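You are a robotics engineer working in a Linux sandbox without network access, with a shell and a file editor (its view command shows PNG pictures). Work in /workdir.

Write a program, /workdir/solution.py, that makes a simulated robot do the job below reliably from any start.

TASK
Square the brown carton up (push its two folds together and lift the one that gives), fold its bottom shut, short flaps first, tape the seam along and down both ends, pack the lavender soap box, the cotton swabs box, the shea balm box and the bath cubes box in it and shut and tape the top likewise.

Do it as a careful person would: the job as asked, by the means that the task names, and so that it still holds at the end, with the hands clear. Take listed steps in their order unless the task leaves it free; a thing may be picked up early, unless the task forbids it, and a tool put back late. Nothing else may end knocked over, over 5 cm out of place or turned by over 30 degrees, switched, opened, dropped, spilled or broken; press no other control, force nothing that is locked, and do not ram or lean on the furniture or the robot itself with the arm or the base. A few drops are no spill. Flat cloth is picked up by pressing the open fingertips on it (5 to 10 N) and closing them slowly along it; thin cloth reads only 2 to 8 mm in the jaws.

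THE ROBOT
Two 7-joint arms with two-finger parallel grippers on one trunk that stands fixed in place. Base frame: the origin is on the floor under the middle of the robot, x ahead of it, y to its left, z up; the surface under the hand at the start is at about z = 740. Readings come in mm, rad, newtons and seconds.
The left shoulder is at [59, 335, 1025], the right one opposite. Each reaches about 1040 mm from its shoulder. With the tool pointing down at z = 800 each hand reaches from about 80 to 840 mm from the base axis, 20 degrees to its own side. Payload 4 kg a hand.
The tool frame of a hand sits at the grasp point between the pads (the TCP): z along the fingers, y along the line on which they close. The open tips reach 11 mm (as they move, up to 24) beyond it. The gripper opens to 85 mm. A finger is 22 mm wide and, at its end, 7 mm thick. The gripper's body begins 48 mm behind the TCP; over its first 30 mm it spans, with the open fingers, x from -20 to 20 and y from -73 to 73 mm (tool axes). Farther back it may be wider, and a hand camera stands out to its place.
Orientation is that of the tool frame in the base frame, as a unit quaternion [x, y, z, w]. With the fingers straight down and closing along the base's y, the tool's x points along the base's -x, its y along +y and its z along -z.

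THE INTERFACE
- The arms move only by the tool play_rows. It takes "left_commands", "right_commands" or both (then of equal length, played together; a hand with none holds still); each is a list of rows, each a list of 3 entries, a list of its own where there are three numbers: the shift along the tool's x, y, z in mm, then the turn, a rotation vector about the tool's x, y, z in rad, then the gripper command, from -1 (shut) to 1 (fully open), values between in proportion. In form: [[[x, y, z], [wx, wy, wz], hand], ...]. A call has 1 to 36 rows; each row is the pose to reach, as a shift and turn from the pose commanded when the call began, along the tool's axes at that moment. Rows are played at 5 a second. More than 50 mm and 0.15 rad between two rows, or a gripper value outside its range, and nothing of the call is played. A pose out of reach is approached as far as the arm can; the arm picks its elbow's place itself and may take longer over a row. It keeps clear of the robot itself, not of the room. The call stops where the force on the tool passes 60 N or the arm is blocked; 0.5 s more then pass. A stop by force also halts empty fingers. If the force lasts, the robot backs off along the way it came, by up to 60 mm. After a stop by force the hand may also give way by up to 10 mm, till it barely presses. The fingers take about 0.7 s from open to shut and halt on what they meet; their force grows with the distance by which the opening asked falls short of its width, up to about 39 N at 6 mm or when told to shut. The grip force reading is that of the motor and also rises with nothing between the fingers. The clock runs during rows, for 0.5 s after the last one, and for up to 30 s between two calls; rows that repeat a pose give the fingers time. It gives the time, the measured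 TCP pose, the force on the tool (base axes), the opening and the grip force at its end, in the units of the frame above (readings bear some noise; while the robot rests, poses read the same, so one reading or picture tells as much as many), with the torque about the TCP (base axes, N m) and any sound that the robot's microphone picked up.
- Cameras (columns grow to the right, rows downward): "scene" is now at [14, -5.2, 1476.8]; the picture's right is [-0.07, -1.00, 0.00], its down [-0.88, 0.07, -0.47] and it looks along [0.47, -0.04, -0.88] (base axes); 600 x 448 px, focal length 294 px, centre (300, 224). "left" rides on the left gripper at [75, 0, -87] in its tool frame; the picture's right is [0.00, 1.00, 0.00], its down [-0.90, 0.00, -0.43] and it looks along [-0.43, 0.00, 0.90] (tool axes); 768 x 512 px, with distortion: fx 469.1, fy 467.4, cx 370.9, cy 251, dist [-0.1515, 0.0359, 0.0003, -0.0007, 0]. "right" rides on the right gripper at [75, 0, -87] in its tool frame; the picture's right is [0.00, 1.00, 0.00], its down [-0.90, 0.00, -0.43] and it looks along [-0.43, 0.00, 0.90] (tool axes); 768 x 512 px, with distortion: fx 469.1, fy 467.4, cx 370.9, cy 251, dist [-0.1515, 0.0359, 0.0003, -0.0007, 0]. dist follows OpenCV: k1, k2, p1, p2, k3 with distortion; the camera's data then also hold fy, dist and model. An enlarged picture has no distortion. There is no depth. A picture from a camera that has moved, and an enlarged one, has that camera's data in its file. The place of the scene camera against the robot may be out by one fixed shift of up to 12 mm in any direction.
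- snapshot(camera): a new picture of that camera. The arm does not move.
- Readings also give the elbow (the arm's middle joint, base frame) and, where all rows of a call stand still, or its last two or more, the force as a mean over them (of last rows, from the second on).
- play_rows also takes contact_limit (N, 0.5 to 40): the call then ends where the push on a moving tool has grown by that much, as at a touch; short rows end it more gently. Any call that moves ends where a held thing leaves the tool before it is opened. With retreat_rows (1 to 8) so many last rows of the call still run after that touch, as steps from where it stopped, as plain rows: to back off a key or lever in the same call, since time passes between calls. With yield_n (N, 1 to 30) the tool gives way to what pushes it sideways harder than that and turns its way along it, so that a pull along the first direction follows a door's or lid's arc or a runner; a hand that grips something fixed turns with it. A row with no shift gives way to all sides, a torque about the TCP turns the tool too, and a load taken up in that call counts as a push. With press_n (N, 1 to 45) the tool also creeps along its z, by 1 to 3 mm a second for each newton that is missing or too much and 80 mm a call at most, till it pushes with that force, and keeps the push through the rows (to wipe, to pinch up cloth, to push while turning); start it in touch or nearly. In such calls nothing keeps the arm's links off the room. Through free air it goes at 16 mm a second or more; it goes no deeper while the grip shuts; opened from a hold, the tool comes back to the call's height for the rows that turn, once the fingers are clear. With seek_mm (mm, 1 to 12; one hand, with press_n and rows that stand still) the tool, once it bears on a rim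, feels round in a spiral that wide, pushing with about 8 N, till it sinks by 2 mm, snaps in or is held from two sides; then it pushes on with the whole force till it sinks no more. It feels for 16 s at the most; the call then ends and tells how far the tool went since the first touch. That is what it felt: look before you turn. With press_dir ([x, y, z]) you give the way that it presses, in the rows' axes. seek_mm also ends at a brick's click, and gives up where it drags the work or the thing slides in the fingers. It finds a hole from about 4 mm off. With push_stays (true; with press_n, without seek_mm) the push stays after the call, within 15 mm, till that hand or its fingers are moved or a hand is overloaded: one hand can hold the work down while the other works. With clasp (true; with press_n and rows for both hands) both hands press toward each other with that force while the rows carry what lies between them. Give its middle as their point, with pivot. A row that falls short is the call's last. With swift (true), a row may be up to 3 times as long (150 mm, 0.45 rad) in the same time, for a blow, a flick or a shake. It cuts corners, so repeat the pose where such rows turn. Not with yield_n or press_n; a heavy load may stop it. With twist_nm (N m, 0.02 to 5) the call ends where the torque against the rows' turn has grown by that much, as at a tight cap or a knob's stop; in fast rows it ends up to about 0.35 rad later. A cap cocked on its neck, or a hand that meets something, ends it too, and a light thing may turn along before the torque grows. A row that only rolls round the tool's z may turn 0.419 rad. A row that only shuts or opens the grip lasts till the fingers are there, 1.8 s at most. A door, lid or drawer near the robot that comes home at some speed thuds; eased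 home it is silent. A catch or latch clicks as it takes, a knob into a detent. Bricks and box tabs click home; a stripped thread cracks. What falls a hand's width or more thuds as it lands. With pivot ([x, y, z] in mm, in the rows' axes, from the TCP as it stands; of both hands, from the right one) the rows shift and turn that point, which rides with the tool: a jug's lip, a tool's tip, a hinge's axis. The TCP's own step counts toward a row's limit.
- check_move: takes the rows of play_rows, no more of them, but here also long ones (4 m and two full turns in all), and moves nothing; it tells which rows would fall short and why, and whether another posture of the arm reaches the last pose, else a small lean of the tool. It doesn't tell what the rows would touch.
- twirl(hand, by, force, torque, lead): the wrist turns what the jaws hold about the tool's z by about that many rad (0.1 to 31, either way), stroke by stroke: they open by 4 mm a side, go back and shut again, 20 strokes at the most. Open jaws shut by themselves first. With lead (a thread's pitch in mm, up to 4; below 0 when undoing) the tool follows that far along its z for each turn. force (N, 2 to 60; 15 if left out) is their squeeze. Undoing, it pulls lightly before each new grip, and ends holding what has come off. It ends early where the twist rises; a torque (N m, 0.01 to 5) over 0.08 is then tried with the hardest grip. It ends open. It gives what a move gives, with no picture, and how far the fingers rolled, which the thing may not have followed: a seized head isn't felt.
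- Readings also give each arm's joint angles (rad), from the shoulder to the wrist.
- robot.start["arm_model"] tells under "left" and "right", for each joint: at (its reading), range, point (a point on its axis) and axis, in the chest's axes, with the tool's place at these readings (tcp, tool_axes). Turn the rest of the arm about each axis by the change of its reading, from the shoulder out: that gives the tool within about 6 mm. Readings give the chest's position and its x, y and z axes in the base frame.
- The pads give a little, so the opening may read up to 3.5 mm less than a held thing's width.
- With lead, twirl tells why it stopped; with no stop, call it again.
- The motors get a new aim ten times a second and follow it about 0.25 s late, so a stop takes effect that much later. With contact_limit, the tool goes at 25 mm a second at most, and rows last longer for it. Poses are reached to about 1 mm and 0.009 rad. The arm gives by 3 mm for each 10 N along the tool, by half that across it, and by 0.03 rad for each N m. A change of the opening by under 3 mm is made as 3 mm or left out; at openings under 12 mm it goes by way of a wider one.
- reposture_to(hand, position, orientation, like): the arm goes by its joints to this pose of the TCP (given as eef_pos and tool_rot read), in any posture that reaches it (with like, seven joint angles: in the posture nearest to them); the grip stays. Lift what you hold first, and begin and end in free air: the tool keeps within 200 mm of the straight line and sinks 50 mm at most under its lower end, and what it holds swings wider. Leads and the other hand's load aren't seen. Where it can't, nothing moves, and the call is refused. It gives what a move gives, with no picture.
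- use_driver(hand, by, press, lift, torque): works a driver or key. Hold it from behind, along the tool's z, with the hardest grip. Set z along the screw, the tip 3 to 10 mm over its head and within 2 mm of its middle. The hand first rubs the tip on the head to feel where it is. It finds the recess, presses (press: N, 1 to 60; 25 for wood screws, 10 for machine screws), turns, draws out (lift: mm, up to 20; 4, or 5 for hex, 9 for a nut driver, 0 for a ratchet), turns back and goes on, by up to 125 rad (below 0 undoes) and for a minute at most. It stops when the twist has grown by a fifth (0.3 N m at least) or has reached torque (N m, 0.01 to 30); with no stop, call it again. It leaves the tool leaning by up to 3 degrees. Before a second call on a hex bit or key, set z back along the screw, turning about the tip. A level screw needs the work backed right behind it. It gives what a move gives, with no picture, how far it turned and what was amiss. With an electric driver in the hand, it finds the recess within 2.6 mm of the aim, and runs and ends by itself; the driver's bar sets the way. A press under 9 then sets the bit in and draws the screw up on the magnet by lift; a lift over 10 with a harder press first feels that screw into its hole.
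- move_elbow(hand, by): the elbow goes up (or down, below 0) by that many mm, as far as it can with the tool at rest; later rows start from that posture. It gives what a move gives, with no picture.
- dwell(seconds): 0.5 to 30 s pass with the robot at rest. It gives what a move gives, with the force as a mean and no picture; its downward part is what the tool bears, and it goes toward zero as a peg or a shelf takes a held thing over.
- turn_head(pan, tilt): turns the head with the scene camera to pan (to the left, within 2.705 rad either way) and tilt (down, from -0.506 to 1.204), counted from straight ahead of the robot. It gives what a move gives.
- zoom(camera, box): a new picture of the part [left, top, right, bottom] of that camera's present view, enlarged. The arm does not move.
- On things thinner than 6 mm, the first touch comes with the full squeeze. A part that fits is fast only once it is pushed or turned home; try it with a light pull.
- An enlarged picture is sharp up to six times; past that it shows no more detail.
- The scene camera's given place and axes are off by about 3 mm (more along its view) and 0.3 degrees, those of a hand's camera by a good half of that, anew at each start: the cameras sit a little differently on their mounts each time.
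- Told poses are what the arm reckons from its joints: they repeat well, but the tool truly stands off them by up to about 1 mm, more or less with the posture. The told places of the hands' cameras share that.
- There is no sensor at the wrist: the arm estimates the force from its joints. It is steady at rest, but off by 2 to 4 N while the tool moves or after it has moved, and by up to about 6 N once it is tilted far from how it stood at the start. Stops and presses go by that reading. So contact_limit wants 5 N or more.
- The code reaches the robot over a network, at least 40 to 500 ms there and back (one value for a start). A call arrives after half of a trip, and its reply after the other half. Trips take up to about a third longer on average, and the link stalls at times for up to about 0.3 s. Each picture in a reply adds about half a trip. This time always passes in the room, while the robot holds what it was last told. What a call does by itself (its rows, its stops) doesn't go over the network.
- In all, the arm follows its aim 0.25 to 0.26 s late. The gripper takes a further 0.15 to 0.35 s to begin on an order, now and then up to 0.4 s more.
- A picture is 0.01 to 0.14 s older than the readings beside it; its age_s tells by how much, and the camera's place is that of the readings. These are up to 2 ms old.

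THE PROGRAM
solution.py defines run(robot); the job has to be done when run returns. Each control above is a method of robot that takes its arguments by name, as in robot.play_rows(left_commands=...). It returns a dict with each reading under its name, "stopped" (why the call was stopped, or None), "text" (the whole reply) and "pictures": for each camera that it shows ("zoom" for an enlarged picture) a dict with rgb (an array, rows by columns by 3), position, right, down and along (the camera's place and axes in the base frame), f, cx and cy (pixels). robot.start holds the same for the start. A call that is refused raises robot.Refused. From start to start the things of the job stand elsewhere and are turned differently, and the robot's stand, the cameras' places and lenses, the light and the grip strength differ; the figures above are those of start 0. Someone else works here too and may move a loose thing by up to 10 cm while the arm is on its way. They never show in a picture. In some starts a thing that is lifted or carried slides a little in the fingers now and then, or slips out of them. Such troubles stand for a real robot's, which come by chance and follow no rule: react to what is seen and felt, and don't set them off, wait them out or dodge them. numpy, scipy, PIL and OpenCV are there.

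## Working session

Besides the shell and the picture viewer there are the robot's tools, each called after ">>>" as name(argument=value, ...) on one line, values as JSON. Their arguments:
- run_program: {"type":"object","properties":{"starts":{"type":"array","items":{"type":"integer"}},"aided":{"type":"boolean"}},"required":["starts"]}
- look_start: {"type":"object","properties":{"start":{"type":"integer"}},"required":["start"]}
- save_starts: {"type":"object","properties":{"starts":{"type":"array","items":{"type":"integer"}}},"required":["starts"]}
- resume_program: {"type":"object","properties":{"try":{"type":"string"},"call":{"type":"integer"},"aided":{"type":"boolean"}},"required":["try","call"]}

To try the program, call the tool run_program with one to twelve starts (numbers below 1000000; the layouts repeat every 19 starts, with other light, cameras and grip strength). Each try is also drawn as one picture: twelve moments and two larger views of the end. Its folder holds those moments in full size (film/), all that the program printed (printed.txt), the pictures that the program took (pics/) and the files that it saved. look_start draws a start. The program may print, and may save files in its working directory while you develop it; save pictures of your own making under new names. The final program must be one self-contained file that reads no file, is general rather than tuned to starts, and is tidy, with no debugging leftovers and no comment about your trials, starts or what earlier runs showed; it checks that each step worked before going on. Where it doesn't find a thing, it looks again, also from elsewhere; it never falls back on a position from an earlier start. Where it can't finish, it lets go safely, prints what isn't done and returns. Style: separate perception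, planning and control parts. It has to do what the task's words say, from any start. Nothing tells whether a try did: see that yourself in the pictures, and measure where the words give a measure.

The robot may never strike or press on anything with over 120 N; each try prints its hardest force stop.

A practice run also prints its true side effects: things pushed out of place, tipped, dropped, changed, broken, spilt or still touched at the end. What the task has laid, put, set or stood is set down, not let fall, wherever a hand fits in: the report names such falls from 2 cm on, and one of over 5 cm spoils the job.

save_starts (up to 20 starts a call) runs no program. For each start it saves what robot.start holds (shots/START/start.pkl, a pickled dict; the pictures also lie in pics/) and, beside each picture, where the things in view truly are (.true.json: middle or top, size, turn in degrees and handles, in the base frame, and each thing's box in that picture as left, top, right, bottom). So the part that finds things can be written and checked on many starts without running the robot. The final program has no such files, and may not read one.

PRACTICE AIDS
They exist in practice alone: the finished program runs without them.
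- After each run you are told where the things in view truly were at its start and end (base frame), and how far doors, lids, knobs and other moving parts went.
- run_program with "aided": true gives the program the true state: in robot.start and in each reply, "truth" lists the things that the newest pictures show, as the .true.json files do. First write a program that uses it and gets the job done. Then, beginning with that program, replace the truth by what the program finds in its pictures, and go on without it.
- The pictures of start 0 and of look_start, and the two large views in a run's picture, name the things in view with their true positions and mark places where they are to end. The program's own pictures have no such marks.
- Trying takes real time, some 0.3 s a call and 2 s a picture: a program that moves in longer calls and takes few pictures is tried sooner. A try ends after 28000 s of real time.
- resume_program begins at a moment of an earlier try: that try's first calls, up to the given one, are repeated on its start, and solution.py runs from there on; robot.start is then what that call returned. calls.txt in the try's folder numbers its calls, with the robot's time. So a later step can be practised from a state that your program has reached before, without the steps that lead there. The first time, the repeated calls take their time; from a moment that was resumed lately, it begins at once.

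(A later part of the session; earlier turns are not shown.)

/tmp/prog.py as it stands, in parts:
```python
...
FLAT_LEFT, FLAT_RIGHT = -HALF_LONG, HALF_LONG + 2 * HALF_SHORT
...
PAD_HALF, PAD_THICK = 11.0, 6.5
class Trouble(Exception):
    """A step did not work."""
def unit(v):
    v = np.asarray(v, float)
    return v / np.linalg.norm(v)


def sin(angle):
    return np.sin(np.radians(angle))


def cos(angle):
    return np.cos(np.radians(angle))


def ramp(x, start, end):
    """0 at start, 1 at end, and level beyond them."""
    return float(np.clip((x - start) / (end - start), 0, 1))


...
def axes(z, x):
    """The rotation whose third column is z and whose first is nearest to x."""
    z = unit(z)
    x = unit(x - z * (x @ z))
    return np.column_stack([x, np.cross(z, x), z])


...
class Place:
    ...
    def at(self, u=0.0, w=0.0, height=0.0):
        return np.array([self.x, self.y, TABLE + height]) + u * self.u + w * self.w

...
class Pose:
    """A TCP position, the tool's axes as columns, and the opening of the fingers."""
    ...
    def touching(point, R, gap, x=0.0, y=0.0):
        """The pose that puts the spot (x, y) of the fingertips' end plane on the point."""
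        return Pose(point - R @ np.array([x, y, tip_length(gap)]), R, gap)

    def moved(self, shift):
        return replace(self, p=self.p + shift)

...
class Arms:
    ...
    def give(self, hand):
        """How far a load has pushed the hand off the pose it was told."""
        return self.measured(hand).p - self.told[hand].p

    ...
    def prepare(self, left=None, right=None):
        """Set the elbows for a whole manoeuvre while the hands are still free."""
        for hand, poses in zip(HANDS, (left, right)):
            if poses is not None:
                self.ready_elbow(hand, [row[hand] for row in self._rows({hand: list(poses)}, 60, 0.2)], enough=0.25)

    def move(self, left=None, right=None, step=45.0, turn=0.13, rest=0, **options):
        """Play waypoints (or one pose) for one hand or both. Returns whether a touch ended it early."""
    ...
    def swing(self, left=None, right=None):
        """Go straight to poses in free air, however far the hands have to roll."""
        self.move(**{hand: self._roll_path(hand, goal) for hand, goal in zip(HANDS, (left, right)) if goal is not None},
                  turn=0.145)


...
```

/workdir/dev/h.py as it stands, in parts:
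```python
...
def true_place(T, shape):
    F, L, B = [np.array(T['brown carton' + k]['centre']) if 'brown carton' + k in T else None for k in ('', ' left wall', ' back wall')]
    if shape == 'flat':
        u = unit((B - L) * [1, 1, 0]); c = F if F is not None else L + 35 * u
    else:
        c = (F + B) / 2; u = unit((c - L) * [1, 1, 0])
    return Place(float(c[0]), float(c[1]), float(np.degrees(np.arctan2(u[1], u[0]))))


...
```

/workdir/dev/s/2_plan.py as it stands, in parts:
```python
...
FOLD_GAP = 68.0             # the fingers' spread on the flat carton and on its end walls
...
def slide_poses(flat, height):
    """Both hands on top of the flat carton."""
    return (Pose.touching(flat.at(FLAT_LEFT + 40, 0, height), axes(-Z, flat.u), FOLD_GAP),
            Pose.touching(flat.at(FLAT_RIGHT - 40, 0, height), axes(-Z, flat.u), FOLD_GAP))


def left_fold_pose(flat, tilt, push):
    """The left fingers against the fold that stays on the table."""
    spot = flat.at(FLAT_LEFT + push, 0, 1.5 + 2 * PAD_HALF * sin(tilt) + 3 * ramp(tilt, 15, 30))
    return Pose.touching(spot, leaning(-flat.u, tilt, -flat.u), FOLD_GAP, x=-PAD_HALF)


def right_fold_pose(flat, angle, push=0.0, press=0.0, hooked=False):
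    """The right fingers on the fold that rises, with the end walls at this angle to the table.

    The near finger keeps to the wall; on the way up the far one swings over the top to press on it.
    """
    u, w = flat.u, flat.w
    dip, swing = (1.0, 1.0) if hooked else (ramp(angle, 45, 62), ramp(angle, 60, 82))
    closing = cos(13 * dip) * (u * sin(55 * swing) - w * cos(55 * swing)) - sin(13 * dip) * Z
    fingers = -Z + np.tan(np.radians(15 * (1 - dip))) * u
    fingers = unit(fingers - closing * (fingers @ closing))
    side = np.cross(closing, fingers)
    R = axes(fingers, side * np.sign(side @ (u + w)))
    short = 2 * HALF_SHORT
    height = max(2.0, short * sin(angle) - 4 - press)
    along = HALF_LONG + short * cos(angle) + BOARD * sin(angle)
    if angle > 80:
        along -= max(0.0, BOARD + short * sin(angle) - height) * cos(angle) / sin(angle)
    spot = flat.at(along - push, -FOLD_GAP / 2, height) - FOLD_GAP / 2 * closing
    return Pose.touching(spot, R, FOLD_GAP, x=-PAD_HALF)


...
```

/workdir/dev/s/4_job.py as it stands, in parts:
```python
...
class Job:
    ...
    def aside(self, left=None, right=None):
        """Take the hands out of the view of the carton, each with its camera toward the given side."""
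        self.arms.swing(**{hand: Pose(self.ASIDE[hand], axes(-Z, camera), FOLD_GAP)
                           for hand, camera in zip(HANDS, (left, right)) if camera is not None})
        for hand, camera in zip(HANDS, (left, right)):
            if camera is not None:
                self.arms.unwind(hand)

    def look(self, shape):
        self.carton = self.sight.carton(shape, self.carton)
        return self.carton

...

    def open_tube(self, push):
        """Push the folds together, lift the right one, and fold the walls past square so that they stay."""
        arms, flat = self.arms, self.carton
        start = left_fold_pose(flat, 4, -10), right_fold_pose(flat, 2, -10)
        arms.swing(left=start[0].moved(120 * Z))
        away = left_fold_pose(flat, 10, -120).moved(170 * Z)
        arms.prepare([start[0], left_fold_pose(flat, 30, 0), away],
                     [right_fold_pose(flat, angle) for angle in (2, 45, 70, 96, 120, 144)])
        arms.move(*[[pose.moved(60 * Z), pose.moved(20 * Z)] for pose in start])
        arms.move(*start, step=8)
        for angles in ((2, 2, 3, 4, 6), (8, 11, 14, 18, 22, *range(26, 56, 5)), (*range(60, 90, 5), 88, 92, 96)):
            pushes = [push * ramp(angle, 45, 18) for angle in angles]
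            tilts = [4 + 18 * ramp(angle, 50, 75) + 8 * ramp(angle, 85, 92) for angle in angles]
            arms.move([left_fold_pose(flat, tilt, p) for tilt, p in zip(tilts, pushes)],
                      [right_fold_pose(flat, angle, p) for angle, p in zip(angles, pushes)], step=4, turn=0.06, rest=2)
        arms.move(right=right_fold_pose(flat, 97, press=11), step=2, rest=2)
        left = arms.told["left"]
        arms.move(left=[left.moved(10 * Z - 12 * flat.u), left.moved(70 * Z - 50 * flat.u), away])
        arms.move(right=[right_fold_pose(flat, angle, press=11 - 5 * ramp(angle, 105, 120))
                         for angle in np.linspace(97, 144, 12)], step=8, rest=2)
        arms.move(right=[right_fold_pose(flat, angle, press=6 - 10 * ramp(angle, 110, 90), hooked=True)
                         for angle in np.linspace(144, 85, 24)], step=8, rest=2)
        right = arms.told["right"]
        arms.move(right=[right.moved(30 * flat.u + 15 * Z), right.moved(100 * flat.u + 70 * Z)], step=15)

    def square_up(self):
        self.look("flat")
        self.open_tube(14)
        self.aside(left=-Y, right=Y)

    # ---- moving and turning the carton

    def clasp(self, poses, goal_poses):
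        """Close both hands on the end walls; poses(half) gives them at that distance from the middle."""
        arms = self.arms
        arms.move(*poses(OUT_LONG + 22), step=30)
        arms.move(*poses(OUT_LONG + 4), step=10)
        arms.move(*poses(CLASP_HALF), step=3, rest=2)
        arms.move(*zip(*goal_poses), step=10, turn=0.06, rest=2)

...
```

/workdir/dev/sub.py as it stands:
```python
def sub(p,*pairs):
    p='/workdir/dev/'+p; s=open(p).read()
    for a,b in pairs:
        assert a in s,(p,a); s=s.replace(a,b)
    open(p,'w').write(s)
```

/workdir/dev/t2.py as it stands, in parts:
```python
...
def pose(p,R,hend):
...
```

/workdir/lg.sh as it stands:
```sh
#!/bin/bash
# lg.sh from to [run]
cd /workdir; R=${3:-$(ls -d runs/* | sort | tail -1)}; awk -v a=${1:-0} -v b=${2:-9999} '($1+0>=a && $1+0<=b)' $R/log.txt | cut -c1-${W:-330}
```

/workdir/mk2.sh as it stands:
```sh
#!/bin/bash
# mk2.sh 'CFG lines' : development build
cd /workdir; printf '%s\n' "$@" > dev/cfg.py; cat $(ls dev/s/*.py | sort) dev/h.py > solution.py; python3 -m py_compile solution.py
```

```bash
cd /workdir && ls dev; cat dev/cfg.py; cat dev/x1.py; cat runs/044_start3/printed.txt | head -50
```

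```text
cfg.py
cl.py
e1.py
e10.py
e11.py
e12.py
e13.py
e14.py
e15.py
e16.py
e17.py
e18.py
e19.py
e2.py
e20.py
e3.py
e4.py
e5.py
e6.py
e7.py
e8.py
e9.py
fl.py
h.py
k.py
lay.py
layouts.pkl
lays.py
lib.py
mock.py
s
short.py
sq.py
state
sub.py
t.py
t2.py
t3.py
table_truth.py
tp.py
util.py
vee.py
x1.py
TO=2
RESUME="042_start3/s2.pkl"
EXTRA="x1.py"
def lp(flat,tilt,h,push): return Pose.touching(flat.at(FLAT_LEFT+push,0,h),leaning(-flat.u,tilt,-flat.u),FOLD_GAP,x=-PAD_HALF)
def rp(flat,lean,h,a,push): return Pose.touching(flat.at(110+150*cos(a)+3.5*sin(a)-push,0,h+150*(sin(a)-sin(2))),leaning(-flat.u,lean,flat.u),FOLD_GAP,x=-PAD_HALF)
flat=job.look('flat')
arms.swing(left=lp(flat,4,3,-10).moved(120 * Z))
for v in ((7,3.3,0,8),(4,3,0,2),(7,3.3,-4,8.5),(7,3.3,0,5)):
    start=lp(flat,v[0],v[1],-10),rp(flat,v[2],v[3],2,-10)
    arms.move(*[pose.moved(20 * Z) for pose in start]); arms.move(*start, step=8)
    for push in (8,12,16,20,25):
        A=(2,2,3,4,5,6,7,8,9,10)
        arms.move([lp(flat,v[0],v[1],push) for a in A],[rp(flat,v[2],v[3],a,push) for a in A],step=4,rest=2)
        robot.snapshot(camera='scene'); lw=robot.truth['brown carton back wall']['now']
        print(v,push,lw,arms.give('left'),arms.give('right'),arms.force('left')[1],arms.force('right')[1])
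        arms.move([lp(flat,v[0],v[1],push),start[0]],[rp(flat,v[2],v[3],2,push),start[1]],step=4,rest=2)
        if lw<176.5: break
    flat=job.look('flat')
flat: off [-0.9 -6. ] -0.9 BBF=0 LBF=0 RBF=0 BTF=0 FTF=0 LTF=0 RTF=0 BW=178 LW=2 RW=2
(7, 3.3, 0, 8) 8 178.0 [ 0.6  8.1 -0.1] [-1.2 -7.1  0.5] 11.3 -13.4
(7, 3.3, 0, 8) 12 178.0 [ 1.4 11.8 -0.3] [ -0.9 -10.8   1. ] 18.1 -19.5
(7, 3.3, 0, 8) 16 170.7 [ 1.9 15.8 -0.3] [ -0.9 -14.9   1.1] 23.1 -25.0
flat: off [0. 0.] 0.0 BBF=0 LBF=0 RBF=0 BTF=0 LTF=0 RTF=0 BW=178 LW=2 RW=2
(4, 3, 0, 2) 8 178.0 [ 0.9  8.4 -0.4] [-0.7 -7.2  0.7] 11.0 -13.3
(4, 3, 0, 2) 12 178.0 [ 1.3 12.1 -0.2] [ -0.9 -11.1   1.1] 16.6 -19.4
(4, 3, 0, 2) 16 178.0 [ 1.8 15.8 -0.5] [ -0.9 -15.    1.3] 23.8 -24.3
(4, 3, 0, 2) 20 169.5 [ 2.2 19.9 -0.4] [ -1.  -17.7   2.1] 28.7 -28.9
flat: off [ 0. -1.] 0.0 BBF=0 LBF=0 RBF=0 BTF=0 LTF=0 RTF=0 BW=178 LW=2 RW=2
(7, 3.3, -4, 8.5) 8 177.9 [ 1.   7.6 -0.1] [-0.5 -6.8  0.6] 10.8 -12.1
(7, 3.3, -4, 8.5) 12 178.0 [ 1.4 12.  -1. ] [ -0.2 -10.5   0.8] 16.2 -16.4
(7, 3.3, -4, 8.5) 16 169.5 [ 0.8 15.4 -0.7] [ -0.8 -13.8   1.3] 23.6 -23.4
flat: off [ 0. -1.] 0.0 BBF=0 LBF=0 RBF=0 BTF=0 LTF=0 RTF=0 BW=178 LW=2 RW=2
(7, 3.3, 0, 5) 8 178.0 [ 0.8  8.  -0.6] [-1.1 -7.5  0.4] 12.3 -13.7
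(7, 3.3, 0, 5) 12 169.9 [ 1.3 11.7 -0.8] [ -0.7 -10.    0.9] 17.6 -16.5
flat: off [-1. -1.] 0.0 BBF=0 LBF=0 RBF=0 FTF=0 LTF=0 RTF=0 BW=178 LW=2 RW=2
```

```bash
cd /workdir && cat > /tmp/e.py <<'EOF'
exec(open('dev/sub.py').read())
sub('s/2_plan.py',
('''    spot = flat.at(FLAT_LEFT + push, 0, 1.5 + 2 * PAD_HALF * sin(tilt) + 3 * ramp(tilt, 15, 30))''',
 '''    spot = flat.at(FLAT_LEFT + push, 0, 0.6 + 2 * PAD_HALF * sin(tilt) + 4 * ramp(tilt, 10, 30))'''),
('''    fingers = -Z + np.tan(np.radians(15 * (1 - dip))) * u
    fingers = unit(fingers - closing * (fingers @ closing))
''','''    fingers = unit(-Z + closing * closing[2])
'''),
('''    height = max(2.0, short * sin(angle) - 4 - press)''','''    height = short * sin(angle) - 4 * ramp(angle, 10, 30) - press'''),
('''axes(-Z, flat.u), FOLD_GAP),
            Pose.touching(flat.at(FLAT_RIGHT - 40, 0, height), axes(-Z, flat.u), FOLD_GAP))''',
 '''axes(-Z, flat.u), 0.0),
            Pose.touching(flat.at(FLAT_RIGHT - 40, 0, height), axes(-Z, flat.u), 0.0))'''),
)
s=open('dev/s/4_job.py').read()
a=s.index('    def open_tube(self, push):'); b=s.index('        arms.move(right=right_fold_pose(flat, 97, press=11)')
s=s[:a]+'''    def lift_fold(self, push, lower):
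        """Push the folds together and lift the right one. Where the carton stays flat, lay it down again."""
        arms, flat = self.arms, self.carton

        def poses(angle, push):
            return (left_fold_pose(flat, 7 + 15 * ramp(angle, 50, 75) + 8 * ramp(angle, 85, 92), push),
                    right_fold_pose(flat, angle, push, lower * ramp(angle, 30, 10)))

        def follow(angles):
            arms.move(*zip(*[poses(angle, push * ramp(angle, 42, 12)) for angle in angles]), step=4, turn=0.06, rest=2)

        start = poses(2, -10)
        arms.move(*[[pose.moved(60 * Z), pose.moved(20 * Z)] for pose in start])
        arms.move(*start, step=8)
        follow((2, 2, *range(3, 13)))
        follow(range(15, 46, 3))
        opened = (arms.give("right") - arms.give("left")) @ flat.u < 17
        if opened:
            follow((*range(50, 90, 5), 88, 92, 96))
        else:
            follow((*range(42, 2, -4), 2))
            arms.move(*start, step=4)
            arms.move(*[pose.moved(120 * Z) for pose in start])
        return opened

    def fold_past_square(self):
        """Fold the walls well past square, so that they spring back to about square."""
        arms, flat = self.arms, self.carton
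        away = left_fold_pose(flat, 10, -120).moved(170 * Z)
'''+s[b:]
a=s.index('    def square_up(self):'); b=s.index('        self.aside(left=-Y, right=Y)\n\n    # ---- moving')
s=s[:a]+'''    def square_up(self):
        arms = self.arms
        for push, lower in ((19, 0), (23, 2), (23, -2)):
            flat = self.look("flat")
            start = left_fold_pose(flat, 7, -10)
            arms.swing(left=start.moved(120 * Z))
            arms.prepare([start, left_fold_pose(flat, 30, 0), left_fold_pose(flat, 10, -120).moved(170 * Z)],
                         [right_fold_pose(flat, angle) for angle in (2, 45, 70, 96, 120, 144)])
            if self.lift_fold(push, lower):
                break
        else:
            raise Trouble("the carton does not open")
        self.fold_past_square()
'''+s[b:]
open('dev/s/4_job.py','w').write(s)
EOF
python3 /tmp/e.py && ./mk2.sh TO=5 'RESUME="042_start3/s2.pkl"' && echo ok
```

```text
ok
```

>>> resume_program(try="042_start3", call=19, aided=true)

```text
start 3: the program ran to its end; ended at 137 s after 31 calls; force stops 0; side effects: none; picture: runs/045_start3/film.png
truly, at the start (base frame, mm): brown carton middle [440.0, -125.0, 742.0], turned -90.0 degrees; lavender soap box middle [481.0, 181.0, 761.0], turned 29.0 degrees; brown carton inside top [395.0, -125.0, 818.0], turned -90.0 degrees; cotton swabs box middle [495.0, 339.0, 764.0], turned 29.0 degrees; shea balm box middle [559.0, 226.0, 764.0], turned 29.0 degrees; bath cubes box middle [417.0, 295.0, 762.0], turned 29.0 degrees; grey goods tray middle [488.0, 260.0, 746.0], turned 29.0 degrees; brown carton left wall middle [440.0, -90.0, 748.0], turned to 2.0 degrees (shut 90.0, open 0.0); brown carton left bottom flap middle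 [355.0, -90.0, 748.0], turned to 0.0 degrees (shut 90.0, open 0.0); brown carton left top flap middle [525.0, -90.0, 748.0], turned to 0.0 degrees (shut 90.0, open 0.0); brown carton front bottom flap middle [351.0, -125.0, 742.0], turned to 0.0 degrees (shut 90.0, open 0.0); brown carton front top flap middle [529.0, -125.0, 742.0], turned to 0.0 degrees (shut 90.0, open 0.0); brown carton back wall middle [440.0, -275.0, 751.0], turned to 178.0 degrees (shut 90.0, open 0.0); brown carton back bottom flap middle [351.0, -275.0, 751.0], turned to 0.0 degrees (shut 90.0, open 0.0); brown carton back top flap middle [529.0, -275.0, 751.0], turned to 0.0 degrees (shut 90.0, open 0.0); carton leaflet middle [770.0, -180.0, 873.0], turned -90.0 degrees
truly, at the end (base frame, mm): brown carton middle [410.0, -139.0, 866.0], turned -90.0 degrees; lavender soap box middle [481.0, 181.0, 761.0], turned 29.0 degrees; brown carton inside top [487.0, -140.0, 911.0], turned -90.0 degrees; cotton swabs box middle [495.0, 339.0, 764.0], turned 29.0 degrees; shea balm box middle [559.0, 226.0, 764.0], turned 29.0 degrees; bath cubes box middle [417.0, 295.0, 762.0], turned 29.0 degrees; brown carton left bottom flap middle [487.0, -28.0, 951.0], turned to 0.0 degrees (shut 90.0, open 0.0); red tape gun middle [460.0, -519.0, 769.0], turned 0.0 degrees; brown carton right bottom flap middle [487.0, -252.0, 951.0], turned to -0.0 degrees (shut 90.0, open 0.0); brown carton left wall middle [487.0, -28.0, 866.0], turned to 89.7 degrees (shut 90.0, open 0.0); grey goods tray middle [488.0, 260.0, 746.0], turned 29.0 degrees; brown carton right wall middle [487.0, -252.0, 866.0], turned to 89.7 degrees (shut 90.0, open 0.0); brown carton left top flap middle [487.0, -28.0, 782.0], turned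 to 0.0 degrees (shut 90.0, open 0.0); brown carton front bottom flap middle [411.0, -139.0, 955.0], turned to 0.2 degrees (shut 90.0, open 0.0); brown carton right top flap middle [487.0, -252.0, 782.0], turned to -0.0 degrees (shut 90.0, open 0.0); brown carton back bottom flap middle [564.0, -140.0, 955.0], turned to 0.0 degrees (shut 90.0, open 0.0)
truly, parts that move: brown carton left wall turns from 90 (shut) to 0 (open) degrees: 2 at the start, 2 to 135 on the way, 89.7 at the end; brown carton left bottom flap turns from 90 (shut) to 0 (open) degrees: 0 at the start, 0 to 0 on the way, 0 at the end; brown carton left top flap turns from 90 (shut) to 0 (open) degrees: 0 at the start, 0 to 0 on the way, 0 at the end; brown carton front bottom flap turns from 90 (shut) to 0 (open) degrees: 0 at the start, 0 to 0.2 on the way, 0.2 at the end; brown carton front top flap turns from 90 (shut) to 0 (open) degrees: 0 at the start, 0 to 0 on the way, 0 at the end; brown carton back wall turns from 90 (shut) to 0 (open) degrees: 178 at the start, 45 to 178 on the way, 90.3 at the end; brown carton back bottom flap turns from 90 (shut) to 0 (open) degrees: 0 at the start, 0 to 0 on the way, 0 at the end; brown carton back top flap turns from 90 (shut) to 0 (open) degrees: 0 at the start, 0 to 0.1 on the way, 0.1 at the end
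flat: off [-0.9 -6. ] -0.9 BBF=0 LBF=0 RBF=0 BTF=0 FTF=0 LTF=0 RTF=0 BW=178 LW=2 RW=2
== s3 call 37 143s square the carton up
open: off [10.  4.] 0.9 BBF=0 LBF=0 RBF=0 LTF=0 RTF=0 BW=91 LW=88 RW=88
== s4 call 47 190s stand it bottom up
FAILED TypeError unsupported operand type(s) for +: 'float' and 'NoneType' ['run:1295', '<lambda>:833', 'bring_to_taping:998', 'look:854', 'carton:1245', 'true_place:1220']
```

```bash
cd /workdir && cat > /tmp/e.py <<'EOF'
exec(open('dev/sub.py').read())
sub('h.py',
('''        c = (F + B) / 2; u = unit((c - L) * [1, 1, 0])
''','''        def part(side):
            for k in (' wall', ' bottom flap', ' top flap'):
                n = 'brown carton' if (side, k) == ('front', ' wall') else 'brown carton ' + side + k
                if n in T and (k == ' wall' or abs(T[n]['now']) < 1.5): return np.array(T[n]['centre'])
        F, B, L, R = map(part, ('front', 'back', 'left', 'right'))
        if L is not None and R is not None: c = (L + R) / 2; u = unit((R - L) * [1, 1, 0])
        elif F is not None and B is not None: c = (F + B) / 2; u = unit((c - L if L is not None else R - c) * [1, 1, 0])
        else:
            t = T['brown carton']; u = np.array([cos(t['yaw']), sin(t['yaw']), 0]); E = L if L is not None else R
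            if (E - F) @ u * (1 if L is None else -1) < 0: u = -u
            c = E + (112 if L is not None else -112) * u
'''))
EOF
python3 /tmp/e.py && ./mk2.sh TO=6 'RESUME="045_start3/s4.pkl"' && W=250 ./lg.sh 20 47
```

```text
20 0s zoom look:854<square_up:925 BBF=0 LBF=0 RBF=0 BTF=0 FTF=0 LTF=0 RTF=0 BW=178 LW=2 RW=2 F[484.0, -139.0, 742.0] y-91.0 t0
21 50s play square_up:927 |l 486,-5,881 e -0.1,0.4,0.0 F -2,-1,-1 q 0.4,0.7,-0.4,1.5,0.2,0.9,-2.3
22 52s move square_up:928 by -40 |l 486,-5,881 e -0.5,0.5,-0.3 F -1,0,0 q 0.1,0.8,-0.9,1.5,0.6,1.0,-2.7
23 54s play lift_fold:895<square_up:930 |l 486,-5,781 e -0.4,0.6,-0.1 F -1,-1,0 q 0.2,1.0,-0.8,1.6,0.7,0.8,-2.7 |r 478,-420,784 e -1.0,-0.1,-0.4 F -0,-1,1 q -0.5,0.7,-0.4,1.9,0.4,0.6,-1.8
24 55s play lift_fold:896<square_up:930 |l 486,-6,761 e -0.5,0.3,-0.3 F -0,0,-0 q 0.2,1.0,-0.8,1.6,0.8,0.8,-2.8 |r 479,-420,764 e -0.6,-0.1,-0.4 F -0,-1,0 q -0.5,0.7,-0.4,1.9,0.5,0.6,-1.8
25 60s play lift_fold:897<square_up:930 |l 488,-16,761 e 2.7,18.4,-0.2 F -3,29,8 op 69.2/5 q 0.2,1.0,-0.7,1.5,0.7,0.9,-2.7 |r 479,-405,792 e -1.2,-16.7,2.5 F 0,-28,3 q -0.4,0.7,-0.4,1.9,0.4,0.6,-1.8
26 66s play lift_fold:898<square_up:930 |l 487,-13,760 e 0.8,2.5,-1.0 F -0,2,1 q 0.2,1.0,-0.7,1.5,0.7,0.8,-2.7 |r 480,-370,862 e -0.3,-1.9,0.6 F -1,-5,0 q -0.4,0.6,-0.5,1.9,0.3,0.8,-1.8
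27 68s play lift_fold:901<square_up:930 |l 487,-12,760 e 0.0,0.0,0.0 F -2,2,1 q 0.2,1.0,-0.7,1.5,0.7,0.8,-2.7 |r 479,-363,870 e 0.0,0.0,0.0 F 0,-4,0 q -0.4,0.5,-0.5,1.9,0.3,0.8,-1.8 ## stopped in row 4 (left hand): the held thing left the tool; the c
28 76s play lift_fold:901<square_up:930 |l 486,-10,766 e 0.1,1.5,0.3 F -1,5,-3 q -0.0,1.0,-0.8,1.7,0.7,0.5,-2.6 |r 474,-243,916 e -0.1,0.6,3.7 F -3,-5,11 op 69.5/3 q -0.6,0.5,-0.9,1.9,0.3,0.8,-1.1
29 78s play lift_fold:901<square_up:930 |l 486,-10,767 e -0.3,0.0,-0.0 F -1,1,-4 q -0.1,1.1,-0.9,1.8,0.8,0.4,-2.6 |r 474,-218,914 e -0.7,1.8,2.1 F -3,-2,7 q -0.5,0.5,-0.9,1.9,0.4,0.7,-1.2
30 82s play fold_past_square:912<square_up:934 |r 474,-218,907 e -0.4,1.3,6.7 F -5,-4,17 op 70.5/7 q -0.5,0.5,-0.9,1.9,0.4,0.7,-1.2
31 84s play fold_past_square:914<square_up:934 |l 488,106,932 e -0.3,0.5,0.2 F -2,0,-0 q -0.3,0.7,-1.1,1.6,0.6,1.1,-2.5
32 87s play fold_past_square:915<square_up:934 |r 475,-176,894 e 0.0,0.0,0.0 F 1,-2,4 q -0.3,0.5,-0.8,1.9,0.4,0.7,-1.3 ## stopped in row 10 (right hand): the held thing left the tool; the commanded pose is now the measured one
33 92s play fold_past_square:915<square_up:934 |l 487,105,931 e -0.6,-0.4,-0.2 F -2,-0,0 q -0.3,0.7,-1.1,1.6,0.6,1.1,-2.5 |r 481,-133,859 e 5.5,-2.6,14.9 F 0,-8,31 op 73.2/21 q -0.1,0.6,-0.7,1.9,0.5,0.5,-1.4
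34 94s play fold_past_square:917<square_up:934 |r 475,-147,867 e 0.0,0.0,0.0 F -0,0,2 q -0.2,0.6,-0.7,1.9,0.4,0.6,-1.4 ## stopped in row 6 (right hand): the held thing left the tool; the commanded pose is now the measured one
35 98s play fold_past_square:917<square_up:934 |l 488,105,931 e -0.2,-0.3,-0.4 F -2,-0,0 q -0.3,0.7,-1.1,1.6,0.6,1.1,-2.5 |r 473,-248,916 e -0.4,0.2,0.2 F 0,0,1 q -0.6,0.5,-0.9,1.9,0.3,0.7,-1.1
36 101s play fold_past_square:920<square_up:934 |r 472,-348,986 e -0.5,-0.0,0.6 F -0,-1,1 q -0.9,0.4,-1.0,1.8,0.2,1.0,-0.7
37 107s play aside:847<square_up:935 |l 430,210,1035 e -0.2,0.0,0.4 F -1,-2,-1 q -0.5,0.9,-1.8,1.6,0.9,1.7,0.3 |r 429,-520,1035 e -0.6,-0.2,-0.2 F 0,-2,0 q -1.3,0.8,-1.6,1.6,0.8,1.6,1.3
38 0s zoom look:854<quarter_turn:955 BBF=0 LBF=0 RBF=0 LTF=0 RTF=0 BW=91 LW=88 RW=88 F[488.0, -148.0, 742.0] y-90.0 t0
39 111s play quarter_turn:956 |l 486,31,912 e 0.2,-0.4,0.4 F -2,-0,-1 q -0.6,1.7,-1.8,2.3,2.2,1.0,0.1 |r 485,-328,911 e -0.7,0.9,-0.0 F -1,-2,3 q -1.4,1.6,-1.7,2.1,0.9,0.7,1.5
40 112s move quarter_turn:958 by 81 |l 486,31,912 e -0.0,-0.0,0.2 F -2,-1,-0 q -0.6,1.5,-1.6,2.3,2.3,0.8,-0.1
41 114s play clasp:942<quarter_turn:959 |l 485,8,821 e -0.8,-0.5,-0.2 F -3,2,-0 q -0.5,1.8,-1.5,2.3,2.6,0.8,-0.1 |r 485,-306,821 e -0.6,0.2,-0.0 F -0,-0,4 q -1.4,1.7,-1.4,2.1,1.1,0.6,1.6
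42 115s play clasp:943<quarter_turn:959 |l 485,-10,821 e -0.3,-0.0,-0.0 F -3,-0,-0 q -0.5,1.8,-1.5,2.3,2.6,0.9,-0.1 |r 485,-289,822 e -0.5,-0.4,0.2 F -2,-1,2 q -1.4,1.6,-1.4,2.1,1.1,0.5,1.5
43 117s play clasp:944<quarter_turn:959 |l 486,-16,821 e 1.0,3.3,-0.0 F -3,7,-1 q -0.5,1.8,-1.5,2.3,2.6,0.9,-0.1 |r 486,-282,822 e 0.9,-3.8,0.2 F -2,-8,4 q -1.4,1.6,-1.4,2.1,1.2,0.5,1.4
44 125s play clasp:945<quarter_turn:959 |l 495,-7,879 e 1.8,3.3,-0.4 F -3,8,-4 q -0.3,1.7,-1.7,1.2,0.7,1.3,0.3 |r 493,-273,878 e 0.2,-3.4,-1.0 F -3,-8,2 q -0.8,1.5,-1.3,1.2,0.3,1.7,0.8
45 126s play quarter_turn:960 |l 494,-7,870 e 1.4,3.0,0.5 F -4,8,-1 q -0.3,1.7,-1.7,1.2,0.7,1.3,0.3 |r 493,-274,870 e 0.5,-3.9,0.1 F -3,-6,4 q -0.8,1.5,-1.3,1.2,0.3,1.7,0.9
46 128s play quarter_turn:961 |l 493,3,870 e -0.1,-0.5,0.3 F -3,-1,-3 q -0.3,1.7,-1.7,1.2,0.7,1.3,0.3 |r 493,-283,870 e -0.0,0.1,0.1 F -4,1,1 q -0.8,1.5,-1.3,1.1,0.3,1.7,0.9
47 130s play quarter_turn:962 |l 491,65,1002 e -0.1,-0.2,-0.0 F -3,1,-2 q -0.5,1.5,-1.9,1.5,0.8,1.2,0.4 |r 491,-345,1003 e -0.3,0.1,0.4 F -2,-0,3 q -1.0,1.3,-1.6,1.3,0.3,1.6,1.1
```

>>> resume_program(try="045_start3", call=47, aided=true)

```text
start 3: the program ran to its end; ended at 210 s after 28 calls; force stops 0; side effects: none; picture: runs/046_start3/film.png
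truly, at the start (base frame, mm): brown carton middle [440.0, -125.0, 742.0], turned -90.0 degrees; lavender soap box middle [481.0, 181.0, 761.0], turned 29.0 degrees; brown carton inside top [395.0, -125.0, 818.0], turned -90.0 degrees; cotton swabs box middle [495.0, 339.0, 764.0], turned 29.0 degrees; shea balm box middle [559.0, 226.0, 764.0], turned 29.0 degrees; bath cubes box middle [417.0, 295.0, 762.0], turned 29.0 degrees; grey goods tray middle [488.0, 260.0, 746.0], turned 29.0 degrees; brown carton left wall middle [440.0, -90.0, 748.0], turned to 2.0 degrees (shut 90.0, open 0.0); brown carton left bottom flap middle [355.0, -90.0, 748.0], turned to 0.0 degrees (shut 90.0, open 0.0); brown carton left top flap middle [525.0, -90.0, 748.0], turned to 0.0 degrees (shut 90.0, open 0.0); brown carton front bottom flap middle [351.0, -125.0, 742.0], turned to 0.0 degrees (shut 90.0, open 0.0); brown carton front top flap middle [529.0, -125.0, 742.0], turned to 0.0 degrees (shut 90.0, open 0.0); brown carton back wall middle [440.0, -275.0, 751.0], turned to 178.0 degrees (shut 90.0, open 0.0); brown carton back bottom flap middle [351.0, -275.0, 751.0], turned to 0.0 degrees (shut 90.0, open 0.0); brown carton back top flap middle [529.0, -275.0, 751.0], turned to 0.0 degrees (shut 90.0, open 0.0); carton leaflet middle [770.0, -180.0, 873.0], turned -90.0 degrees
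truly, at the end (base frame, mm): brown carton middle [414.0, -27.0, 866.0], turned -144.0 degrees; lavender soap box middle [481.0, 181.0, 761.0], turned 29.0 degrees; cotton swabs box middle [495.0, 339.0, 764.0], turned 29.0 degrees; shea balm box middle [559.0, 226.0, 764.0], turned 29.0 degrees; bath cubes box middle [417.0, 295.0, 762.0], turned 29.0 degrees; red tape gun middle [460.0, -519.0, 769.0], turned 0.0 degrees; brown carton front bottom flap middle [431.0, -50.0, 943.0], turned to 47.8 degrees (shut 90.0, open 0.0); brown carton left bottom flap middle [519.0, -46.0, 915.0], turned to 86.9 degrees (shut 90.0, open 0.0); grey goods tray middle [488.0, 260.0, 746.0], turned 29.0 degrees; brown carton left wall middle [550.0, -24.0, 866.0], turned to 89.7 degrees (shut 90.0, open 0.0); brown carton front top flap middle [415.0, -27.0, 778.0], turned to 1.6 degrees (shut 90.0, open 0.0); brown carton back bottom flap middle [488.0, -130.0, 945.0], turned to 44.1 degrees (shut 90.0, open 0.0); brown carton right bottom flap middle [399.0, -132.0, 916.0], turned to 86.6 degrees (shut 90.0, open 0.0); brown carton left top flap middle [550.0, -24.0, 782.0], turned to 0.0 degrees (shut 90.0, open 0.0); brown carton back wall middle [503.0, -152.0, 866.0], turned to 90.3 degrees (shut 90.0, open 0.0); brown carton right wall middle [368.0, -154.0, 866.0], turned to 89.7 degrees (shut 90.0, open 0.0)
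truly, parts that move: brown carton left wall turns from 90 (shut) to 0 (open) degrees: 2 at the start, 2 to 135 on the way, 89.7 at the end; brown carton left bottom flap turns from 90 (shut) to 0 (open) degrees: 0 at the start, 0 to 92.1 on the way, 86.9 at the end; brown carton left top flap turns from 90 (shut) to 0 (open) degrees: 0 at the start, 0 to 0 on the way, 0 at the end; brown carton front bottom flap turns from 90 (shut) to 0 (open) degrees: 0 at the start, 0 to 85.6 on the way, 47.8 at the end; brown carton front top flap turns from 90 (shut) to 0 (open) degrees: 0 at the start, 0 to 2.6 on the way, 1.6 at the end; brown carton back wall turns from 90 (shut) to 0 (open) degrees: 178 at the start, 45 to 178 on the way, 90.3 at the end; brown carton back bottom flap turns from 90 (shut) to 0 (open) degrees: 0 at the start, -0.4 to 86 on the way, 44.1 at the end; brown carton back top flap turns from 90 (shut) to 0 (open) degrees: 0 at the start, -0.6 to 0.9 on the way, 0.9 at the end
inverted open: off [-0. -3.] 0.0 BBF=0 FBF=0 LBF=0 RBF=0 LTF=0 RTF=0 LW=89 RW=89
== s5 call 57 45s place it for taping
inverted open: off [-1.6  1.1] -0.2 BBF=0 FBF=0 LBF=0 RBF=0 FTF=0 LTF=0 LW=89 RW=89
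inverted folded: off [ 2.6 -2.4] 0.8 BBF=44 FBF=47 LBF=86 RBF=86 FTF=1 LTF=0 BW=90 LW=89
== s6 call 75 152s fold the bottom shut
```

```bash
cd /workdir && ./mk2.sh TO=7 'RESUME="046_start3/s6.pkl"' && W=200 ./lg.sh 48 75 | sed 's/ q [-0-9.,]*//g'
```

```text
48 136s play aside:847<bring_to_taping:997 |l 430,210,1035 e -0.2,-0.1,0.1 F -1,-0,-0 |r 430,-520,1035 e -0.2,0.1,-0.1 F 1,-1,0
49 0s zoom look:854<bring_to_taping:998 BBF=0 FBF=0 LBF=0 RBF=0 LTF=0 RTF=0 LW=89 RW=89 F[410.0, -139.0, 866.0] y-90.0 t90
50 140s play drag_open:985<bring_to_taping:999 |r 565,-140,1044 e 1.0,-0.3,-0.6 F -1,-1,0
51 141s play drag_open:986<bring_to_taping:999 |r 564,-140,1045 e 0.5,-0.2,-0.2 F -1,-1,0
52 143s play drag_open:987<bring_to_taping:999 |r 564,-140,975 e 0.1,-0.4,-0.2 F 1,-1,0
53 145s play drag_open:988<bring_to_taping:999 |r 564,-140,974 e 0.0,-0.5,-0.8 F 2,-1,-0 op 3.6/36
54 150s play drag_open:989<bring_to_taping:999 |r 504,-153,976 e -0.1,-0.4,-0.3 F 1,-1,-0 op 3.6/36
55 152s play drag_open:991<bring_to_taping:999 |r 504,-153,974 e -0.1,-0.2,-0.5 F 1,-1,-0
56 153s play drag_open:992<bring_to_taping:999 |r 504,-154,1045 e -0.0,-0.6,0.4 F -0,-1,0
57 157s play aside:847<bring_to_taping:1000 |r 430,-521,1035 e -0.5,-0.8,0.1 F 0,1,1
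58 0s zoom look:854<fold_shut:1029 BBF=0 FBF=0 LBF=0 RBF=0 FTF=0 LTF=0 LW=89 RW=89 F[419.0, -27.0, 866.0] y-145.0 t90
59 160s play fold_short_flaps:1008<fold_shut:1030 |l 597,-21,1037 e 0.1,0.0,-0.4 F -2,0,-2 op 0.0/33 |r 407,-168,1046 e -0.5,0.3,-0.4 F 0,-2,0
60 162s play fold_short_flaps:1009<fold_shut:1030 |l 596,-21,987 e -0.7,0.0,-0.5 F -3,-0,1 op 0.0/33 |r 407,-168,985 e -0.4,0.3,-0.6 F 0,-1,0
61 168s play fold_short_flaps:1012<fold_shut:1030 |l 542,-57,938 e -0.7,-0.4,0.4 F -4,-2,1 op 0.0/33 |r 481,-117,923 e 0.2,0.5,1.6 F -1,-2,5
62 171s play fold_short_flaps:1014<fold_shut:1030 |l 533,69,1028 e -0.8,-0.5,0.1 F -1,-0,-2
63 175s play fold_long_flap:1021<fold_shut:1031 |l 394,8,1048 e -0.2,0.3,-0.0 F -2,1,-0
64 176s play fold_long_flap:1023<fold_shut:1031 |l 410,-18,1028 e -0.8,-0.7,0.5 F -1,0,1
65 178s play fold_long_flap:1024<fold_shut:1031 |l 411,-18,1013 e 0.3,-0.8,4.1 F -1,-1,8
66 185s play fold_long_flap:1025<fold_shut:1031 |l 440,-60,947 e 0.2,-2.0,3.7 F -0,-2,8
67 187s play fold_shut:1032 |r 480,-118,1032 e -0.5,-0.4,0.2 F 0,-1,-1
68 190s play fold_long_flap:1021<fold_shut:1033 |r 532,-190,1046 e 0.2,-0.2,-0.5 F -1,1,1
69 191s play fold_long_flap:1023<fold_shut:1033 |r 514,-166,1027 e 0.0,-0.6,0.2 F -1,-0,1
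70 193s play fold_long_flap:1024<fold_shut:1033 |r 514,-166,1008 e 0.0,-0.5,0.9 F -0,-0,4
71 200s play fold_long_flap:1025<fold_shut:1033 |r 474,-108,947 e -1.3,1.9,2.6 F -3,0,8
72 204s play fold_shut:1034 |l 427,-40,1004 e -0.4,-0.1,-0.2 F -2,1,0 |r 496,-139,1006 e 0.1,-0.3,-0.2 F -3,-0,0
73 205s play fold_shut:1036 |l 404,-8,1055 e -0.7,-0.4,0.4 F -1,-1,-1 |r 518,-172,1056 e -0.5,-0.5,-0.3 F -2,-0,0
74 209s play aside:847<fold_shut:1037 |l 430,210,1035 e 0.0,-0.3,0.1 F -1,-1,-1 |r 430,-520,1035 e -0.4,0.2,-0.4 F -0,-1,0
75 0s zoom look:854<fold_shut:1038 BBF=44 FBF=47 LBF=86 RBF=86 FTF=1 LTF=0 BW=90 LW=89 F[414.0, -27.0, 866.0] y-144.0 t90
```

>>> resume_program(try="046_start3", call=75, aided=true)

```text
start 3: the program ran to its end; ended at 314 s after 43 calls; force stops 0; side effects: none; picture: runs/047_start3/film.png
truly, at the start (base frame, mm): brown carton middle [440.0, -125.0, 742.0], turned -90.0 degrees; lavender soap box middle [481.0, 181.0, 761.0], turned 29.0 degrees; brown carton inside top [395.0, -125.0, 818.0], turned -90.0 degrees; cotton swabs box middle [495.0, 339.0, 764.0], turned 29.0 degrees; shea balm box middle [559.0, 226.0, 764.0], turned 29.0 degrees; bath cubes box middle [417.0, 295.0, 762.0], turned 29.0 degrees; grey goods tray middle [488.0, 260.0, 746.0], turned 29.0 degrees; brown carton left wall middle [440.0, -90.0, 748.0], turned to 2.0 degrees (shut 90.0, open 0.0); brown carton left bottom flap middle [355.0, -90.0, 748.0], turned to 0.0 degrees (shut 90.0, open 0.0); brown carton left top flap middle [525.0, -90.0, 748.0], turned to 0.0 degrees (shut 90.0, open 0.0); brown carton front bottom flap middle [351.0, -125.0, 742.0], turned to 0.0 degrees (shut 90.0, open 0.0); brown carton front top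 flap middle [529.0, -125.0, 742.0], turned to 0.0 degrees (shut 90.0, open 0.0); brown carton back wall middle [440.0, -275.0, 751.0], turned to 178.0 degrees (shut 90.0, open 0.0); brown carton back bottom flap middle [351.0, -275.0, 751.0], turned to 0.0 degrees (shut 90.0, open 0.0); brown carton back top flap middle [529.0, -275.0, 751.0], turned to 0.0 degrees (shut 90.0, open 0.0); carton leaflet middle [770.0, -180.0, 873.0], turned -90.0 degrees
truly, at the end (base frame, mm): brown carton middle [418.0, -23.0, 866.0], turned -143.0 degrees; lavender soap box middle [481.0, 181.0, 761.0], turned 29.0 degrees; brown carton inside top [464.0, -84.0, 911.0], turned -143.0 degrees; cotton swabs box middle [495.0, 339.0, 764.0], turned 29.0 degrees; shea balm box middle [559.0, 226.0, 764.0], turned 29.0 degrees; bath cubes box middle [417.0, 295.0, 762.0], turned 29.0 degrees; red tape gun middle [459.0, -518.0, 769.0], turned -1.0 degrees; brown carton front bottom flap middle [441.0, -53.0, 917.0], turned to 90.0 degrees (shut 90.0, open 0.0); brown carton left bottom flap middle [523.0, -40.0, 913.0], turned to 89.7 degrees (shut 90.0, open 0.0); grey goods tray middle [488.0, 260.0, 746.0], turned 29.0 degrees; brown carton left wall middle [553.0, -17.0, 866.0], turned to 89.9 degrees (shut 90.0, open 0.0); brown carton front top flap middle [418.0, -23.0, 778.0], turned to 0.5 degrees (shut 90.0, open 0.0); brown carton back bottom flap middle [487.0, -115.0, 917.0], turned to 90.0 degrees (shut 90.0, open 0.0); brown carton right bottom flap middle [405.0, -129.0, 913.0], turned to 89.7 degrees (shut 90.0, open 0.0); brown carton left top flap middle [553.0, -17.0, 782.0], turned to 0.0 degrees (shut 90.0, open 0.0); brown carton back wall middle [511.0,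 -145.0, 866.0], turned to 90.1 degrees (shut 90.0, open 0.0)
truly, parts that move: brown carton left wall turns from 90 (shut) to 0 (open) degrees: 2 at the start, 2 to 89.9 on the way, 89.9 at the end; brown carton left bottom flap turns from 90 (shut) to 0 (open) degrees: 0 at the start, 0 to 92 on the way, 89.7 at the end; brown carton left top flap turns from 90 (shut) to 0 (open) degrees: 0 at the start, 0 to 0 on the way, 0 at the end; brown carton front bottom flap turns from 90 (shut) to 0 (open) degrees: 0 at the start, 0 to 90.1 on the way, 90 at the end; brown carton front top flap turns from 90 (shut) to 0 (open) degrees: 0 at the start, 0 to 2.7 on the way, 0.5 at the end; brown carton back wall turns from 90 (shut) to 0 (open) degrees: 178 at the start, 90.1 to 178 on the way, 90.1 at the end; brown carton back bottom flap turns from 90 (shut) to 0 (open) degrees: 0 at the start, -0.4 to 90.1 on the way, 90 at the end; brown carton back top flap turns from 90 (shut) to 0 (open) degrees: 0 at the start, -0.4 to 1.2 on the way, 1.2 at the end
inverted folded: off [-0.9 -1.2] -0.2 BBF=43 FBF=48 LBF=86 RBF=86 FTF=1 LTF=0 BW=90 LW=89 RW=89
inverted: off [-7.2  0.4] 1.7 BBF=90 FBF=90 LBF=89 RBF=89 FTF=0 LTF=0 BW=90 LW=89
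== s7 call 118 257s tape the bottom
```

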